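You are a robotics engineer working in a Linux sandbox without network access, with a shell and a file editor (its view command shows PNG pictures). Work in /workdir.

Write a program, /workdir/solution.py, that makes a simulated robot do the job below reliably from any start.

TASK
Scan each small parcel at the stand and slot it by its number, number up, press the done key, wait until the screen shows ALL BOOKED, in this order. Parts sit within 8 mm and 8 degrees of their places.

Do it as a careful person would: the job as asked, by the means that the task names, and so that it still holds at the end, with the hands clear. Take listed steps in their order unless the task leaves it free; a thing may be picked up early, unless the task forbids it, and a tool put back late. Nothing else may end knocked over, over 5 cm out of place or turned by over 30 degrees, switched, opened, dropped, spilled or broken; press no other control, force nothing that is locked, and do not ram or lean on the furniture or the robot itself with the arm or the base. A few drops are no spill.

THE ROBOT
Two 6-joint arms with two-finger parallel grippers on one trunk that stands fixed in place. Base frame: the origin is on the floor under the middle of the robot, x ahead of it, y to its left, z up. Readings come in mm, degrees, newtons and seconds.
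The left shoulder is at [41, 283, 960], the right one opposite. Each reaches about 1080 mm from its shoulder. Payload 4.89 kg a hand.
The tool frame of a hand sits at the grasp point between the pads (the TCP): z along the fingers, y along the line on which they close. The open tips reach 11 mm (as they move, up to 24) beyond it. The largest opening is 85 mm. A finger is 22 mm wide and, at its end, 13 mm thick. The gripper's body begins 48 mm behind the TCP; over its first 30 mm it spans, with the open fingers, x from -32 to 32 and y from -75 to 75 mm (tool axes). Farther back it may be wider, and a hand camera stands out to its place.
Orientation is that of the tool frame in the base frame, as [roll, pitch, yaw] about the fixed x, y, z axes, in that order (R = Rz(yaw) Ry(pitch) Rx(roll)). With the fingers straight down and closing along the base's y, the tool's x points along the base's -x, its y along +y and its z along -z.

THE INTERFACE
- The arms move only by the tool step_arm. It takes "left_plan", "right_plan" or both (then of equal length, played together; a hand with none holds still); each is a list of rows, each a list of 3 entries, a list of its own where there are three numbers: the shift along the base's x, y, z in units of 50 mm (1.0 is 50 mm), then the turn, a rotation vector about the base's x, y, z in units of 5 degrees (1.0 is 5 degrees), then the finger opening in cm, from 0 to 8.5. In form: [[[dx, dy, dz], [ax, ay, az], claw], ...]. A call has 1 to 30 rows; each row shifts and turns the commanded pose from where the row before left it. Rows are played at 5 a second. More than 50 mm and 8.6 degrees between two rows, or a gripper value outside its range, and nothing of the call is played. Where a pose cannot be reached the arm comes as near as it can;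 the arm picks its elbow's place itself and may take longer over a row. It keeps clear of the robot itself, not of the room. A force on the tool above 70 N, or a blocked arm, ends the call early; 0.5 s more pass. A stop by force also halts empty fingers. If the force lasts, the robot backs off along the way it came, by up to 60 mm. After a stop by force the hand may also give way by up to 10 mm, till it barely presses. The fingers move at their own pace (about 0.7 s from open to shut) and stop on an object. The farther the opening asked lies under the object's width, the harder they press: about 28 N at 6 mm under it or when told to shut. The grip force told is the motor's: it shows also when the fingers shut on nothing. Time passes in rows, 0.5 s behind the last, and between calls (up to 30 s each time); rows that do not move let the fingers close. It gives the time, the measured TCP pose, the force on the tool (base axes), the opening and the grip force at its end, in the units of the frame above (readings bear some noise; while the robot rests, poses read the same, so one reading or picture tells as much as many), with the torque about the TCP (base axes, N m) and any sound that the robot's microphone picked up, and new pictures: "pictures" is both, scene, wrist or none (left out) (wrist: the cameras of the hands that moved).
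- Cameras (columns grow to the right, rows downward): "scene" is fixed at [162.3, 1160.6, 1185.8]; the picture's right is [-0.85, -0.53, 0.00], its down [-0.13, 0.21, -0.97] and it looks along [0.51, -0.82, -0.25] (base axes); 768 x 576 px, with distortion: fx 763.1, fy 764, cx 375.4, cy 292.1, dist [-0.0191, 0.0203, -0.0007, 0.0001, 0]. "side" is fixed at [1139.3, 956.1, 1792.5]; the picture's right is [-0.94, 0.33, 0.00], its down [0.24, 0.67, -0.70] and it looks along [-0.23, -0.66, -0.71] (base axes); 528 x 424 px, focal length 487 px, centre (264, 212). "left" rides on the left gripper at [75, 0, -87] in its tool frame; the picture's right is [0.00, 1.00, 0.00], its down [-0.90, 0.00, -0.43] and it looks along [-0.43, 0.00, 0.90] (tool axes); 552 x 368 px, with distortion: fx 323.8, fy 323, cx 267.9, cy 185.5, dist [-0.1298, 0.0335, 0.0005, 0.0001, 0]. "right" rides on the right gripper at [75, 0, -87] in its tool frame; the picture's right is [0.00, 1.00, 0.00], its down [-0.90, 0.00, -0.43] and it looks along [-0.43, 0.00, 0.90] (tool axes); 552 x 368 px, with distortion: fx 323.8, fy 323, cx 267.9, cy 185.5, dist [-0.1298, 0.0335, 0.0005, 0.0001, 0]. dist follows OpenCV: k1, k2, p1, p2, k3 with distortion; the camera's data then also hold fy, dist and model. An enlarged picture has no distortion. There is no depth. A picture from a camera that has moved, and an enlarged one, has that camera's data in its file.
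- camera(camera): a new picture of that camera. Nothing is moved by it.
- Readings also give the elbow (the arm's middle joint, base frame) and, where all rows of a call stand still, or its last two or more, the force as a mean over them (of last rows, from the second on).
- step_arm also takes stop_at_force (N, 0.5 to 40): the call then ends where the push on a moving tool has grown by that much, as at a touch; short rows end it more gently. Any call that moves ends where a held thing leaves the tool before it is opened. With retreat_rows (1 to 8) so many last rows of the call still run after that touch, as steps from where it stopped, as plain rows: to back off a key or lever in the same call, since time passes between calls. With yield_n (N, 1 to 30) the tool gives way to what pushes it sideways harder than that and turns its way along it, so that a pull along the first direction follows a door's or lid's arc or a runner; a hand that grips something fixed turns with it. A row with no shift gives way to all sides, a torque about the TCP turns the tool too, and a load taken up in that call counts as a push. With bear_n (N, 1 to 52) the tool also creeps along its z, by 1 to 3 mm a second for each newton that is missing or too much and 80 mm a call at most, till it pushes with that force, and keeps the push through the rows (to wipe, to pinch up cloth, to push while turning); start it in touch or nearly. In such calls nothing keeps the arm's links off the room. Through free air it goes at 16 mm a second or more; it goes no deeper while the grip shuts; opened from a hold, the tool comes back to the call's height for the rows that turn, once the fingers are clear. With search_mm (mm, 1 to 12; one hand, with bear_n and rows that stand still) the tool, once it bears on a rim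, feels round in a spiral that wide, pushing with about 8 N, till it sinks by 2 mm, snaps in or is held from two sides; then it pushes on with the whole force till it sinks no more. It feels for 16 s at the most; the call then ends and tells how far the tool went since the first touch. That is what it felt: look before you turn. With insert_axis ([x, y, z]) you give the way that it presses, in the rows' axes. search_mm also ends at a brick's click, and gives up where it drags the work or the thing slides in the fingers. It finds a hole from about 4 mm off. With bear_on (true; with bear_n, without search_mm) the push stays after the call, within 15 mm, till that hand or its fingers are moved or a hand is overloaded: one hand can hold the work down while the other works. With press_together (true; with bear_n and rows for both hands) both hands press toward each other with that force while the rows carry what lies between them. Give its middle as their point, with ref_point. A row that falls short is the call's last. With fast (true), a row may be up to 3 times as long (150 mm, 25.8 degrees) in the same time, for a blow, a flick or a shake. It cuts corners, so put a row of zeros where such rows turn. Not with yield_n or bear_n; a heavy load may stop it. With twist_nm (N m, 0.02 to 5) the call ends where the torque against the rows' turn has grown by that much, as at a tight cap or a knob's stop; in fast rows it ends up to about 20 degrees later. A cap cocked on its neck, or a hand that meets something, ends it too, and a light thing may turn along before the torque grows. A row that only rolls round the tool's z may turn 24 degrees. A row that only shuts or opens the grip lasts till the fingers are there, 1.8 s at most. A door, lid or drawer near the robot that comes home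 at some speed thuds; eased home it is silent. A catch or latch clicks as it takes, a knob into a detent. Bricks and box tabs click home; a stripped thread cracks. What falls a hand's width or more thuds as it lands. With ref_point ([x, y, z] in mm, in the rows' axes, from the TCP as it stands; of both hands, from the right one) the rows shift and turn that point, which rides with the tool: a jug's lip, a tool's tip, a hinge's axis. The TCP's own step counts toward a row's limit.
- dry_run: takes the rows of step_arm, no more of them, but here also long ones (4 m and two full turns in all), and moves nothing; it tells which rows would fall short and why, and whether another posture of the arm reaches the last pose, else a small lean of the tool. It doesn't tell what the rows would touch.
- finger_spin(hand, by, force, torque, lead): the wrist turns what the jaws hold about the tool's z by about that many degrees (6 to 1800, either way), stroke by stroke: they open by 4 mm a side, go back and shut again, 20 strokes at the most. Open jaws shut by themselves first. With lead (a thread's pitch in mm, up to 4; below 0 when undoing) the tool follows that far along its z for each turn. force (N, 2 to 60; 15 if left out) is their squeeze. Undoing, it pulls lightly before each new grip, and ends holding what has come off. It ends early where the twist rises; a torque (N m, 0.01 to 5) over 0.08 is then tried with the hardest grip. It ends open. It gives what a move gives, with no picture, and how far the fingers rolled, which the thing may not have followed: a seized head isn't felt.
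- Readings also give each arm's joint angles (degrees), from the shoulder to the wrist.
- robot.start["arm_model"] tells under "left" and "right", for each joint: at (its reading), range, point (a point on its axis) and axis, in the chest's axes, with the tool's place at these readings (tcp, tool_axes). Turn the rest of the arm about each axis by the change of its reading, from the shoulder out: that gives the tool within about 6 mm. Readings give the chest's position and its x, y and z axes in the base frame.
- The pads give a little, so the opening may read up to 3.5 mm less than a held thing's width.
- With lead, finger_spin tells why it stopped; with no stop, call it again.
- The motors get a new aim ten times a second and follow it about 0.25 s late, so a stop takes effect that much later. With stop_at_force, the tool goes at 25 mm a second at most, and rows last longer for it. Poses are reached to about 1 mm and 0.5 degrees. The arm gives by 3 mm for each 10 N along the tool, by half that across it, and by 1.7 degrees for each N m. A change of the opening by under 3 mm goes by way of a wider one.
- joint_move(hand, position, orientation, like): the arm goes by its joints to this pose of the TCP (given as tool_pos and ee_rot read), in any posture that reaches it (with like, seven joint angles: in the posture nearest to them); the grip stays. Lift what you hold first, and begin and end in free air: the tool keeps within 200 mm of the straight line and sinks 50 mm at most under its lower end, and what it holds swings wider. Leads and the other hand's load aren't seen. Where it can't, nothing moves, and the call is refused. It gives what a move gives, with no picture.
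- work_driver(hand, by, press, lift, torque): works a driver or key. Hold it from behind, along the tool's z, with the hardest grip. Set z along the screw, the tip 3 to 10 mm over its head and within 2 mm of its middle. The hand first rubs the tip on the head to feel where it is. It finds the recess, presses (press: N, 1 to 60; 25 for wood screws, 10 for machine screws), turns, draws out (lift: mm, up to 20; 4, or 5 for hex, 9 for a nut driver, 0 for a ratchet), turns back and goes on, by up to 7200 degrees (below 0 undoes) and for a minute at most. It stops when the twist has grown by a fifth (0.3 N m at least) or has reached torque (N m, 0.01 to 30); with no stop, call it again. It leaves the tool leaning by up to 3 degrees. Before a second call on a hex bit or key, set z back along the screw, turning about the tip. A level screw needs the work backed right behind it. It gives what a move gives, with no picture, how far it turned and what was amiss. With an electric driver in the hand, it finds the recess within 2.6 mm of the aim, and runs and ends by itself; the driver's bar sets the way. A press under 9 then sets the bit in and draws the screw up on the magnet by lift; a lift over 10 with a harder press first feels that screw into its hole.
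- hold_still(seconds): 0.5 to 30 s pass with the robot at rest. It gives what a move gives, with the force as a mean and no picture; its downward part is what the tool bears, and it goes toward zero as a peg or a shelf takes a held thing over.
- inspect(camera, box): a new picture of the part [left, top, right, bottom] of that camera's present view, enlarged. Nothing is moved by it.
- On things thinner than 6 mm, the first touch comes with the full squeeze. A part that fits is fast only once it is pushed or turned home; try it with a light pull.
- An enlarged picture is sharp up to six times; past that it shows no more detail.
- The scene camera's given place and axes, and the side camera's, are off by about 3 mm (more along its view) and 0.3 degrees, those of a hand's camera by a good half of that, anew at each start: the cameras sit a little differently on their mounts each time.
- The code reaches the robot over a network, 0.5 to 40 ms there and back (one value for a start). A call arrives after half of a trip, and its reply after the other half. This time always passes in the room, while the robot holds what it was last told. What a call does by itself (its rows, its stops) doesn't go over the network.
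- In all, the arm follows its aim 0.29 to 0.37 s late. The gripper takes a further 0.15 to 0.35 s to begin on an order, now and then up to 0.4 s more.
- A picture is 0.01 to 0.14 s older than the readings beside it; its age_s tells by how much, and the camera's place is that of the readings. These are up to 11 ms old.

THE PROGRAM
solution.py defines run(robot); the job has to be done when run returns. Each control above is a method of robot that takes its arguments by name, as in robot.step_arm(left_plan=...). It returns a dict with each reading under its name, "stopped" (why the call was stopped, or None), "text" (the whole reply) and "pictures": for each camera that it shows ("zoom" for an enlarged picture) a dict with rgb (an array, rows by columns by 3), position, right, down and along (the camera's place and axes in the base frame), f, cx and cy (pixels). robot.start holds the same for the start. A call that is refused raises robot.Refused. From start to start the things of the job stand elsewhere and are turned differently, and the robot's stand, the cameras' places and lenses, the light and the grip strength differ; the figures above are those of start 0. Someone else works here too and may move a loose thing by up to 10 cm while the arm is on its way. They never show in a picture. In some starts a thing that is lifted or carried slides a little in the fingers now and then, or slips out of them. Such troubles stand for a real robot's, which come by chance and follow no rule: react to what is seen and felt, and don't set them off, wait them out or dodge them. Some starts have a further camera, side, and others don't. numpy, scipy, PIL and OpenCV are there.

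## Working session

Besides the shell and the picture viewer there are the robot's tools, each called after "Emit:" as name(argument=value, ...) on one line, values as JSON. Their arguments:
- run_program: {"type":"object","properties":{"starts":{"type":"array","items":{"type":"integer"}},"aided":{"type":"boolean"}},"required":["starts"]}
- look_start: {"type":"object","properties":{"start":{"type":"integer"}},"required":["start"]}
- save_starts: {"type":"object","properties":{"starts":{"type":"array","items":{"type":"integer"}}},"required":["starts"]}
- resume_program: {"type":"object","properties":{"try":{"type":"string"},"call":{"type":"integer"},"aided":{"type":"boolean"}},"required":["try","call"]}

Start 0 reads:
time_s: 0.0
left_tool_pos: [672.3, 198.3, 1031.5]
left_ee_rot: [180.0, 0.0, 180.0]
left_ft_force: [0.0, -0.3, 0.4]
left_moment: [-0.06, 0.02, -0.02]
left_gripper_width: 85.3
left_grip_force: 0.1
left_joint angles: [8.0, 21.3, 0.0, 80.9, 102.2, 90.0, 8.0]
left_elbow: [211.1, 393.0, 1353.6]
right_tool_pos: [654.0, -430.6, 1066.9]
right_ee_rot: [180.0, 0.0, -180.0]
right_ft_force: [0.3, -0.1, 0.5]
right_moment: [0.02, 0.0, -0.02]
right_gripper_width: 85.3
right_grip_force: 0.1
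right_joint angles: [-14.1, 12.6, 0.0, 87.1, 99.7, 90.0, -14.1]
right_elbow: [149.2, -436.6, 1374.8]
chest position: [0.0, 0.0, 960.0]
chest axes: [[1.0, 0.0, 0.0], [0.0, 1.0, 0.0], [0.0, 0.0, 1.0]]
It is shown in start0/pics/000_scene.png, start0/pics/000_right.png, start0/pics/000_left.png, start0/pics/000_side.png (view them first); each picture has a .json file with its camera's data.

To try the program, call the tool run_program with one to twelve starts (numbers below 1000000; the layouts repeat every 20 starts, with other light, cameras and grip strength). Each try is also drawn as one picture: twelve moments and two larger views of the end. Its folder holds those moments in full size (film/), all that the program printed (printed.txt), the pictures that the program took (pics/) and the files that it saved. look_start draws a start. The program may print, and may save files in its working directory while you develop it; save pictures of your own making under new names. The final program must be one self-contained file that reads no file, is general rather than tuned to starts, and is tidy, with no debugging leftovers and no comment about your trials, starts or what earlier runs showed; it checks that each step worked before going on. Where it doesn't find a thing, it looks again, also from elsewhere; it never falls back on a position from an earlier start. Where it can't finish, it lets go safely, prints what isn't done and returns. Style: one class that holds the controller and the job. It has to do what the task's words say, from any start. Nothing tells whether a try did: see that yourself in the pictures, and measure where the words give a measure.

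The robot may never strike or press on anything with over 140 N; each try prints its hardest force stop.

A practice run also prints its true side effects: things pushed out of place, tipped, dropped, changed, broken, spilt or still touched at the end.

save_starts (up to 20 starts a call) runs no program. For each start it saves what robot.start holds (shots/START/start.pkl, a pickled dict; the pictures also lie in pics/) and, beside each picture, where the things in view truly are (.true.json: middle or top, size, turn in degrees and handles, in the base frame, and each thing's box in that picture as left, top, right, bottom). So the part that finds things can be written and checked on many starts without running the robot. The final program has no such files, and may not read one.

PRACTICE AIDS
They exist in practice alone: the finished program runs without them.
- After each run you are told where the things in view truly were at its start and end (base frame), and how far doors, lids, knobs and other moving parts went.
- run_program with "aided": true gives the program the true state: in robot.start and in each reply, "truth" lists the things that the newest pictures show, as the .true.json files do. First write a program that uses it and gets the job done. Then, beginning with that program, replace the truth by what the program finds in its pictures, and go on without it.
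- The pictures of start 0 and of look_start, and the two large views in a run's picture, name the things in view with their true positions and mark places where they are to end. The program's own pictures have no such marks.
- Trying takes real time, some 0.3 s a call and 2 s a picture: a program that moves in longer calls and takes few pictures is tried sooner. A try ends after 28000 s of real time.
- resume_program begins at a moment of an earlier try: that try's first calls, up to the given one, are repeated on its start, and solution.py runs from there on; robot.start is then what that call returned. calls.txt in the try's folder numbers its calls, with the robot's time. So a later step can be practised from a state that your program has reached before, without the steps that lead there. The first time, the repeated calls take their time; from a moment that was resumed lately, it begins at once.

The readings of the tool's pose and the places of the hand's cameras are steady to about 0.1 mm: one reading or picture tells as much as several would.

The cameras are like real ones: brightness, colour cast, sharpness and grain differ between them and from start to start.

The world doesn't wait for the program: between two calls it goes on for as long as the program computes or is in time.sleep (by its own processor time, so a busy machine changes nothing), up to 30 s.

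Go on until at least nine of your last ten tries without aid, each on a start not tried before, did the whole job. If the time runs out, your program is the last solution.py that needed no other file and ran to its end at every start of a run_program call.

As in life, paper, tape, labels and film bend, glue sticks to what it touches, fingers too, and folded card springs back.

```bash
cd /workdir; ls -laR . | head -50; cat start0/pics/*.json; nproc; python3 -V; pip list 2>/dev/null
```

```text
.:
total 16
drwxr-xr-x  4 agent agent 4096 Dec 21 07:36 .
drwxr-xr-x 22 root  root  4096 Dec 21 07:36 ..
drwxr-xr-x  2 agent agent 4096 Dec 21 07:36 pics
drwxr-xr-x  3 agent agent 4096 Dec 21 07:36 start0

./pics:
total 8
drwxr-xr-x 2 agent agent 4096 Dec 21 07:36 .
drwxr-xr-x 4 agent agent 4096 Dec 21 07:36 ..

./start0:
total 12
drwxr-xr-x 3 agent agent 4096 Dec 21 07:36 .
drwxr-xr-x 4 agent agent 4096 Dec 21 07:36 ..
drwxr-xr-x 2 agent agent 4096 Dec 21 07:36 pics

./start0/pics:
total 1308
drwxr-xr-x 2 agent agent   4096 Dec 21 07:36 .
drwxr-xr-x 3 agent agent   4096 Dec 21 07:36 ..
-rw-r--r-- 1 agent agent    271 Jan  1  1970 000_left.json
-rw-r--r-- 1 agent agent 247777 Jan  1  1970 000_left.png
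-rw-r--r-- 1 agent agent    272 Jan  1  1970 000_right.json
-rw-r--r-- 1 agent agent 243207 Jan  1  1970 000_right.png
-rw-r--r-- 1 agent agent    277 Jan  1  1970 000_scene.json
-rw-r--r-- 1 agent agent 516639 Jan  1  1970 000_scene.png
-rw-r--r-- 1 agent agent    196 Jan  1  1970 000_side.json
-rw-r--r-- 1 agent agent 298739 Jan  1  1970 000_side.png
{"position": [598.2, 198.7, 1118.5], "right": [-0.0005, 1.0, -0.0013], "down": [0.9028, 0.001, 0.4299], "along": [0.4299, -0.001, -0.9028], "f": 323.8, "cx": 267.9, "cy": 185.5, "fy": 323.0, "dist": [-0.1298, 0.0335, 0.0005, 0.0001, 0], "model": "radial", "age_s": 0.039}{"position": [578.7, -431.3, 1154.4], "right": [-0.0003, 1.0, -0.0011], "down": [0.903, 0.0007, 0.4298], "along": [0.4298, -0.0008, -0.903], "f": 323.8, "cx": 267.9, "cy": 185.5, "fy": 323.0, "dist": [-0.1298, 0.0335, 0.0005, 0.0001, 0], "model": "radial", "age_s": 0.051}{"position": [162.3, 1160.6, 1185.8], "right": [-0.8508, -0.5254, 0.0], "down": [-0.1308, 0.2118, -0.9685], "along": [0.5089, -0.8241, -0.2489], "f": 763.1, "cx": 375.4, "cy": 292.1, "fy": 764.0, "dist": [-0.0191, 0.0203, -0.0007, 0.0001, 0], "model": "radial", "age_s": 0.059}{"position": [1139.3, 956.1, 1792.5], "right": [-0.9435, 0.3313, 0.0], "down": [0.2362, 0.6728, -0.7011], "along": [-0.2323, -0.6615, -0.713], "f": 487.1, "cx": 264.0, "cy": 212.0, "age_s": 0.096}2
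Python 3.13.15
```

View /workdir/start0/pics/000_scene.png

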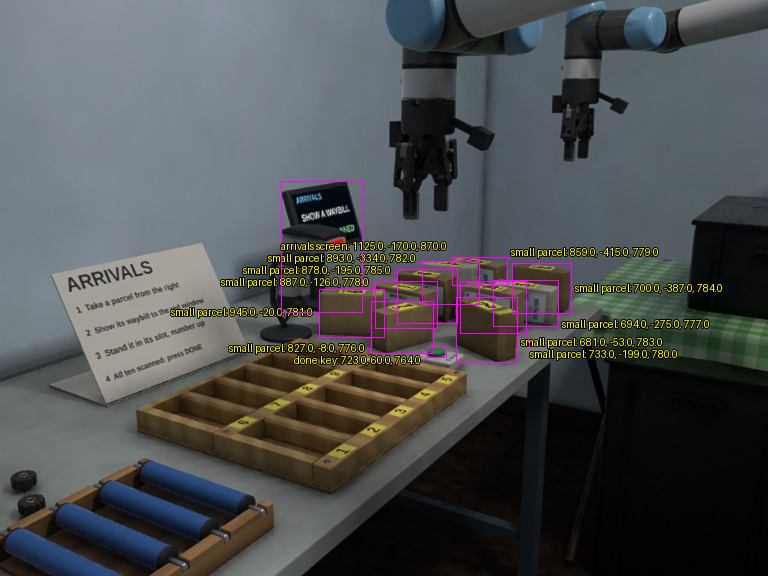

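View /workdir/start0/pics/000_right.png

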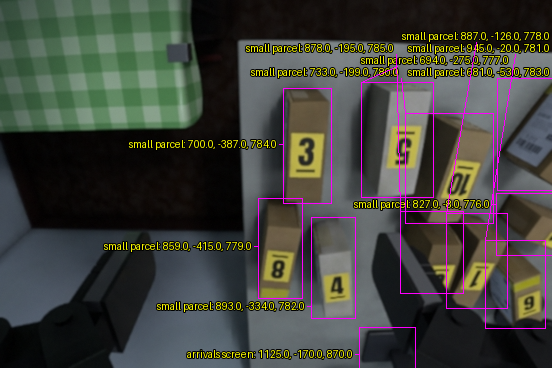

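View /workdir/start0/pics/000_left.png

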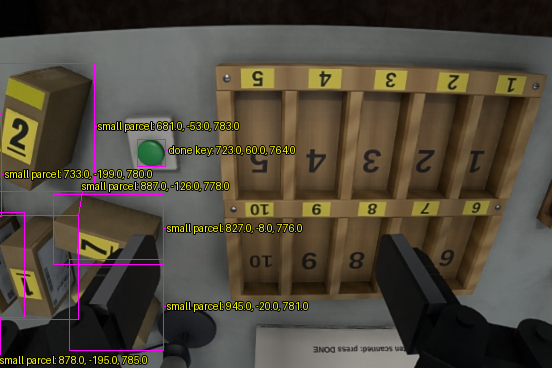

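View /workdir/start0/pics/000_side.png

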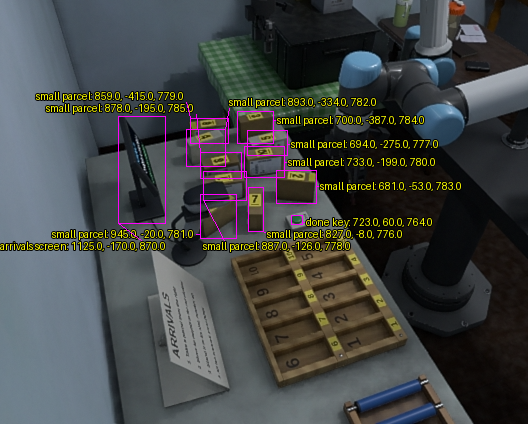

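Emit:
save_starts(starts=[0,1,2,3,4,5,6,7,8,9,10,11,12,13,14,15,16,17,18,19])

```text
shots/0: start.pkl, pics/000_scene.true.json, pics/000_right.true.json, pics/000_left.true.json, pics/000_side.true.json
shots/1: start.pkl, pics/000_scene.true.json, pics/000_right.true.json, pics/000_left.true.json, pics/000_side.true.json
shots/2: start.pkl, pics/000_scene.true.json, pics/000_right.true.json, pics/000_left.true.json, pics/000_side.true.json
shots/3: start.pkl, pics/000_scene.true.json, pics/000_right.true.json, pics/000_left.true.json, pics/000_side.true.json
shots/4: start.pkl, pics/000_scene.true.json, pics/000_right.true.json, pics/000_left.true.json, pics/000_side.true.json
shots/5: start.pkl, pics/000_scene.true.json, pics/000_right.true.json, pics/000_left.true.json, pics/000_side.true.json
shots/6: start.pkl, pics/000_scene.true.json, pics/000_right.true.json, pics/000_left.true.json, pics/000_side.true.json
shots/7: start.pkl, pics/000_scene.true.json, pics/000_right.true.json, pics/000_left.true.json, pics/000_side.true.json
shots/8: start.pkl, pics/000_scene.true.json, pics/000_right.true.json, pics/000_left.true.json, pics/000_side.true.json
shots/9: start.pkl, pics/000_scene.true.json, pics/000_right.true.json, pics/000_left.true.json, pics/000_side.true.json
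shots/10: start.pkl, pics/000_scene.true.json, pics/000_right.true.json, pics/000_left.true.json, pics/000_side.true.json
shots/11: start.pkl, pics/000_scene.true.json, pics/000_right.true.json, pics/000_left.true.json, pics/000_side.true.json
shots/12: start.pkl, pics/000_scene.true.json, pics/000_right.true.json, pics/000_left.true.json, pics/000_side.true.json
shots/13: start.pkl, pics/000_scene.true.json, pics/000_right.true.json, pics/000_left.true.json, pics/000_side.true.json
shots/14: start.pkl, pics/000_scene.true.json, pics/000_right.true.json, pics/000_left.true.json, pics/000_side.true.json
shots/15: start.pkl, pics/000_scene.true.json, pics/000_right.true.json, pics/000_left.true.json, pics/000_side.true.json
shots/16: start.pkl, pics/000_scene.true.json, pics/000_right.true.json, pics/000_left.true.json, pics/000_side.true.json
shots/17: start.pkl, pics/000_scene.true.json, pics/000_right.true.json, pics/000_left.true.json, pics/000_side.true.json
shots/18: start.pkl, pics/000_scene.true.json, pics/000_right.true.json, pics/000_left.true.json, pics/000_side.true.json
shots/19: start.pkl, pics/000_scene.true.json, pics/000_right.true.json, pics/000_left.true.json, pics/000_side.true.json
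```

```bash
cd /workdir; ls -R shots | head -40; ls pics | head; python3 -c "
import cv2,numpy,scipy,PIL;print(cv2.__version__,numpy.__version__,scipy.__version__,PIL.__version__)"; python3 -m pip list 2>/dev/null; free -g; fc-list | head -30
```

```text
shots:
0
1
10
11
12
13
14
15
16
17
18
19
2
3
4
5
6
7
8
9

shots/0:
pics
start.pkl

shots/0/pics:
000_left.json
000_left.png
000_left.true.json
000_right.json
000_right.png
000_right.true.json
000_scene.json
000_scene.png
000_scene.true.json
000_side.json
000_side.png
000_side.true.json

4.12.0 2.3.5 1.16.1 12.3.0
               total        used        free      shared  buff/cache   available
Mem:               3           0           3           0           0           3
Swap:              0           0           0bash: fc-list: command not found
```

```bash
cd /workdir; cat shots/0/pics/000_scene.true.json; echo; cat shots/0/pics/000_left.true.json; echo; python3 -c "
import pickle
d=pickle.load(open('shots/0/start.pkl','rb'))
for k,v in d.items():
    if k=='pictures':
        for c,p in v.items(): print(c,{a:(b if a!='rgb' else b.shape) for a,b in p.items()})
    else: print(k,':',v)
"
python3 -c "
import cv2,numpy as np
for cam,n in (('scene',2),('side',2),('left',2),('right',2)):
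  for h in range(2):
    ims=[cv2.imread(f'shots/{i}/pics/000_{cam}.png') for i in range(h*10,h*10+10)]
    s=(600,450) if cam in('scene','side') else (552,368)
    ims=[cv2.resize(i,s) if i is not None else np.zeros((s[1],s[0],3),np.uint8) for i in ims]
    ims+=[ims[0]*0]*2
    cv2.imwrite(f'/tmp/m_{cam}{h}.png',np.vstack([np.hstack(ims[r*3:r*3+3]) for r in range(4)]))
"
```

```text
{"time_s": 0.0, "things": [{"name": "small parcel", "centre": [827.0, -8.0, 776.0], "size": [114.0, 42.0, 72.0], "yaw": 71.0, "tilt": 0, "foot_top_z": [740.0, 812.0], "box": [371, 301, 433, 353]}, {"name": "small parcel", "centre": [681.0, -53.0, 783.0], "size": [118.0, 44.0, 86.0], "yaw": -27.0, "tilt": 0, "foot_top_z": [740.0, 826.0], "box": [456, 297, 517, 362]}, {"name": "small parcel", "centre": [733.0, -199.0, 780.0], "size": [121.0, 45.0, 80.0], "yaw": 174.0, "tilt": 0, "foot_top_z": [740.0, 820.0], "box": [460, 281, 526, 333]}, {"name": "small parcel", "centre": [694.0, -275.0, 777.0], "size": [125.0, 46.0, 74.0], "yaw": -179.0, "tilt": 0, "foot_top_z": [740.0, 814.0], "box": [493, 280, 558, 326]}, {"name": "small parcel", "centre": [700.0, -387.0, 784.0], "size": [116.0, 42.0, 88.0], "yaw": -1.0, "tilt": 0, "foot_top_z": [740.0, 828.0], "box": [512, 263, 571, 313]}, {"name": "small parcel", "centre": [945.0, -20.0, 781.0], "size": [120.0, 44.0, 82.0], "yaw": 24.0, "tilt": 0, "foot_top_z": [740.0, 822.0], "box": [319, 289, 384, 337]}, {"name": "small parcel", "centre": [887.0, -126.0, 778.0], "size": [124.0, 45.0, 76.0], "yaw": 174.0, "tilt": 0, "foot_top_z": [740.0, 816.0], "box": [375, 281, 437, 328]}, {"name": "small parcel", "centre": [878.0, -195.0, 785.0], "size": [115.0, 46.0, 90.0], "yaw": 180.0, "tilt": 0, "foot_top_z": [740.0, 830.0], "box": [397, 269, 457, 323]}, {"name":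 "small parcel", "centre": [893.0, -334.0, 782.0], "size": [119.0, 42.0, 84.0], "yaw": 9.0, "tilt": 0, "foot_top_z": [740.0, 824.0], "box": [422, 261, 479, 304]}, {"name": "small parcel", "centre": [859.0, -415.0, 779.0], "size": [122.0, 44.0, 78.0], "yaw": 173.0, "tilt": 0, "foot_top_z": [740.0, 818.0], "box": [452, 257, 507, 285]}, {"name": "done key", "centre": [723.0, 60.0, 764.0], "moves": "slides", "axis": [0.0, 0.0, -1.0], "now": -0.0, "shut_open": [0.0, 3.0], "box": [427, 347, 446, 357]}, {"name": "arrivals screen", "centre": [1125.0, -170.0, 870.0], "size": [222.0, 90.0, 260.0], "yaw": -90.0, "tilt": 0, "foot_top_z": [740.0, 1000.0], "box": [281, 181, 362, 312]}]}
{"time_s": 0.0, "things": [{"name": "small parcel", "centre": [827.0, -8.0, 776.0], "size": [114.0, 42.0, 72.0], "yaw": 71.0, "tilt": 0, "foot_top_z": [740.0, 812.0], "box": [53, 194, 163, 264]}, {"name": "small parcel", "centre": [681.0, -53.0, 783.0], "size": [118.0, 44.0, 86.0], "yaw": -27.0, "tilt": 0, "foot_top_z": [740.0, 826.0], "box": [-6, 63, 94, 191]}, {"name": "small parcel", "centre": [733.0, -199.0, 780.0], "size": [121.0, 45.0, 80.0], "yaw": 174.0, "tilt": 0, "foot_top_z": [740.0, 820.0], "box": [-25, 114, 1, 216]}, {"name": "small parcel", "centre": [694.0, -275.0, 777.0], "size": [125.0, 46.0, 74.0], "yaw": -179.0, "tilt": 0, "foot_top_z": [740.0, 814.0]}, {"name": "small parcel", "centre": [700.0, -387.0, 784.0], "size": [116.0, 42.0, 88.0], "yaw": -1.0, "tilt": 0, "foot_top_z": [740.0, 828.0]}, {"name": "small parcel", "centre": [945.0, -20.0, 781.0], "size": [120.0, 44.0, 82.0], "yaw": 24.0, "tilt": 0, "foot_top_z": [740.0, 822.0], "box": [69, 259, 163, 350]}, {"name": "small parcel", "centre": [887.0, -126.0, 778.0], "size": [124.0, 45.0, 76.0], "yaw": 174.0, "tilt": 0, "foot_top_z":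 [740.0, 816.0], "box": [-1, 215, 78, 319]}, {"name": "small parcel", "centre": [878.0, -195.0, 785.0], "size": [115.0, 46.0, 90.0], "yaw": 180.0, "tilt": 0, "foot_top_z": [740.0, 830.0], "box": [-25, 212, 24, 317]}, {"name": "small parcel", "centre": [893.0, -334.0, 782.0], "size": [119.0, 42.0, 84.0], "yaw": 9.0, "tilt": 0, "foot_top_z": [740.0, 824.0]}, {"name": "small parcel", "centre": [859.0, -415.0, 779.0], "size": [122.0, 44.0, 78.0], "yaw": 173.0, "tilt": 0, "foot_top_z": [740.0, 818.0]}, {"name": "done key", "centre": [723.0, 60.0, 764.0], "moves": "slides", "axis": [0.0, 0.0, -1.0], "now": -0.0, "shut_open": [0.0, 3.0], "box": [137, 139, 165, 166]}, {"name": "arrivals screen", "centre": [1125.0, -170.0, 870.0], "size": [222.0, 90.0, 260.0], "yaw": -90.0, "tilt": 0, "foot_top_z": [740.0, 1000.0]}]}
stopped : None
text : time_s: 0.0
left_tool_pos: [672.3, 198.3, 1031.5]
left_ee_rot: [180.0, 0.0, 180.0]
left_ft_force: [0.0, -0.3, 0.4]
left_moment: [-0.06, 0.02, -0.02]
left_gripper_width: 85.3
left_grip_force: 0.1
left_joint angles: [8.0, 21.3, 0.0, 80.9, 102.2, 90.0, 8.0]
left_elbow: [211.1, 393.0, 1353.6]
right_tool_pos: [654.0, -430.6, 1066.9]
right_ee_rot: [180.0, 0.0, -180.0]
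right_ft_force: [0.3, -0.1, 0.5]
right_moment: [0.02, 0.0, -0.02]
right_gripper_width: 85.3
right_grip_force: 0.1
right_joint angles: [-14.1, 12.6, 0.0, 87.1, 99.7, 90.0, -14.1]
right_elbow: [149.2, -436.6, 1374.8]
chest position: [0.0, 0.0, 960.0]
chest axes: [[1.0, 0.0, 0.0], [0.0, 1.0, 0.0], [0.0, 0.0, 1.0]]
time_s : 0.0
left_tool_pos : [672.3, 198.3, 1031.5]
left_ee_rot : [180.0, 0.0, 180.0]
left_ft_force : [0.0, -0.3, 0.4]
left_moment : [-0.06, 0.02, -0.02]
left_gripper_width : 85.3
left_grip_force : 0.1
left_joint angles : [8.0, 21.3, 0.0, 80.9, 102.2, 90.0, 8.0]
left_elbow : [211.1, 393.0, 1353.6]
right_tool_pos : [654.0, -430.6, 1066.9]
right_ee_rot : [180.0, 0.0, -180.0]
right_ft_force : [0.3, -0.1, 0.5]
right_moment : [0.02, 0.0, -0.02]
right_gripper_width : 85.3
right_grip_force : 0.1
right_joint angles : [-14.1, 12.6, 0.0, 87.1, 99.7, 90.0, -14.1]
right_elbow : [149.2, -436.6, 1374.8]
chest position : [0.0, 0.0, 960.0]
chest axes : [[1.0, 0.0, 0.0], [0.0, 1.0, 0.0], [0.0, 0.0, 1.0]]
scene {'position': array([ 162.3, 1160.6, 1185.8]), 'right': array([-0.8508, -0.5254,  0.    ]), 'down': array([-0.1308,  0.2118, -0.9685]), 'along': array([ 0.5089, -0.8241, -0.2489]), 'f': 763.1, 'cx': 375.4, 'cy': 292.1, 'fy': 764.0, 'dist': array([-0.0191,  0.0203, -0.0007,  0.0001,  0.    ]), 'model': 'radial', 'age_s': 0.059, 'rgb': (576, 768, 3)}
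right {'position': array([ 578.7, -431.3, 1154.4]), 'right': array([-3.0e-04,  1.0e+00, -1.1e-03]), 'down': array([9.030e-01, 7.000e-04, 4.298e-01]), 'along': array([ 4.298e-01, -8.000e-04, -9.030e-01]), 'f': 323.8, 'cx': 267.9, 'cy': 185.5, 'fy': 323.0, 'dist': array([-1.298e-01,  3.350e-02,  5.000e-04,  1.000e-04,  0.000e+00]), 'model': 'radial', 'age_s': 0.051, 'rgb': (368, 552, 3)}
left {'position': array([ 598.2,  198.7, 1118.5]), 'right': array([-5.0e-04,  1.0e+00, -1.3e-03]), 'down': array([0.9028, 0.001 , 0.4299]), 'along': array([ 0.4299, -0.001 , -0.9028]), 'f': 323.8, 'cx': 267.9, 'cy': 185.5, 'fy': 323.0, 'dist': array([-1.298e-01,  3.350e-02,  5.000e-04,  1.000e-04,  0.000e+00]), 'model': 'radial', 'age_s': 0.039, 'rgb': (368, 552, 3)}
side {'position': array([1139.3,  956.1, 1792.5]), 'right': array([-0.9435,  0.3313,  0.    ]), 'down': array([ 0.2362,  0.6728, -0.7011]), 'along': array([-0.2323, -0.6615, -0.713 ]), 'f': 487.1, 'cx': 264.0, 'cy': 212.0, 'age_s': 0.096, 'rgb': (424, 528, 3)}
arm_model : {'left': {'at': [8.02, 21.25, 0.0, 80.89, 102.15, 89.99, 8.02], 'range': [[-170.0, 170.0], [-95.0, 112.0], [0.0, 0.0], [2.0, 164.0], [-66.0, 273.0], [-170.0, 170.0], [-175.0, 175.0]], 'point': [[60.0, 420.0, 0.0], [40.7, 283.3, 0.0], [40.7, 283.3, 0.0], [211.6, 391.6, 396.1], [591.1, 338.1, 313.6], [573.3, 212.3, 313.6], [672.4, 198.3, 213.7]], 'axis': [[0.0, 0.0, -1.0], [0.1396, 0.9902, 0.0], [0.0, 0.0, 0.0], [0.1396, 0.9902, 0.0], [-0.1396, -0.9902, 0.0], [0.9902, -0.1396, 0.0002], [-0.0001, 0.0003, 1.0]], 'slides': [False, False, False, False, False, False, False], 'tcp': [672.4, 198.3, 71.6], 'tool_axes': [[-1.0, 0.0, -0.0001], [0.0, 1.0, -0.0003], [0.0001, -0.0003, -1.0]]}, 'right': {'at': [-14.06, 12.59, 0.0, 87.08, 99.67, 90.0, -14.06], 'range': [[-170.0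, 170.0], [-95.0, 112.0], [0.0, 0.0], [2.0, 164.0], [-66.0, 273.0], [-170.0, 170.0], [-175.0, 175.0]], 'point': [[60.0, -420.0, 0.0], [93.5, -286.1, 0.0], [93.5, -286.1, 0.0], [151.6, -435.7, 414.8], [526.4, -529.6, 348.9], [557.3, -406.4, 348.9], [654.3, -430.7, 248.9]], 'axis': [[0.0, 0.0, 1.0], [0.243, 0.97, 0.0], [0.0, 0.0, 0.0], [0.243, 0.97, 0.0], [-0.243, -0.97, 0.0], [-0.97, 0.243, 0.0], [0.0, 0.0, -1.0]], 'slides': [False, False, False, False, False, False, False], 'tcp': [654.3, -430.7, 106.9], 'tool_axes': [[-1.0, 0.0001, 0.0], [0.0001, 1.0, 0.0], [0.0, 0.0, -1.0]]}}
```

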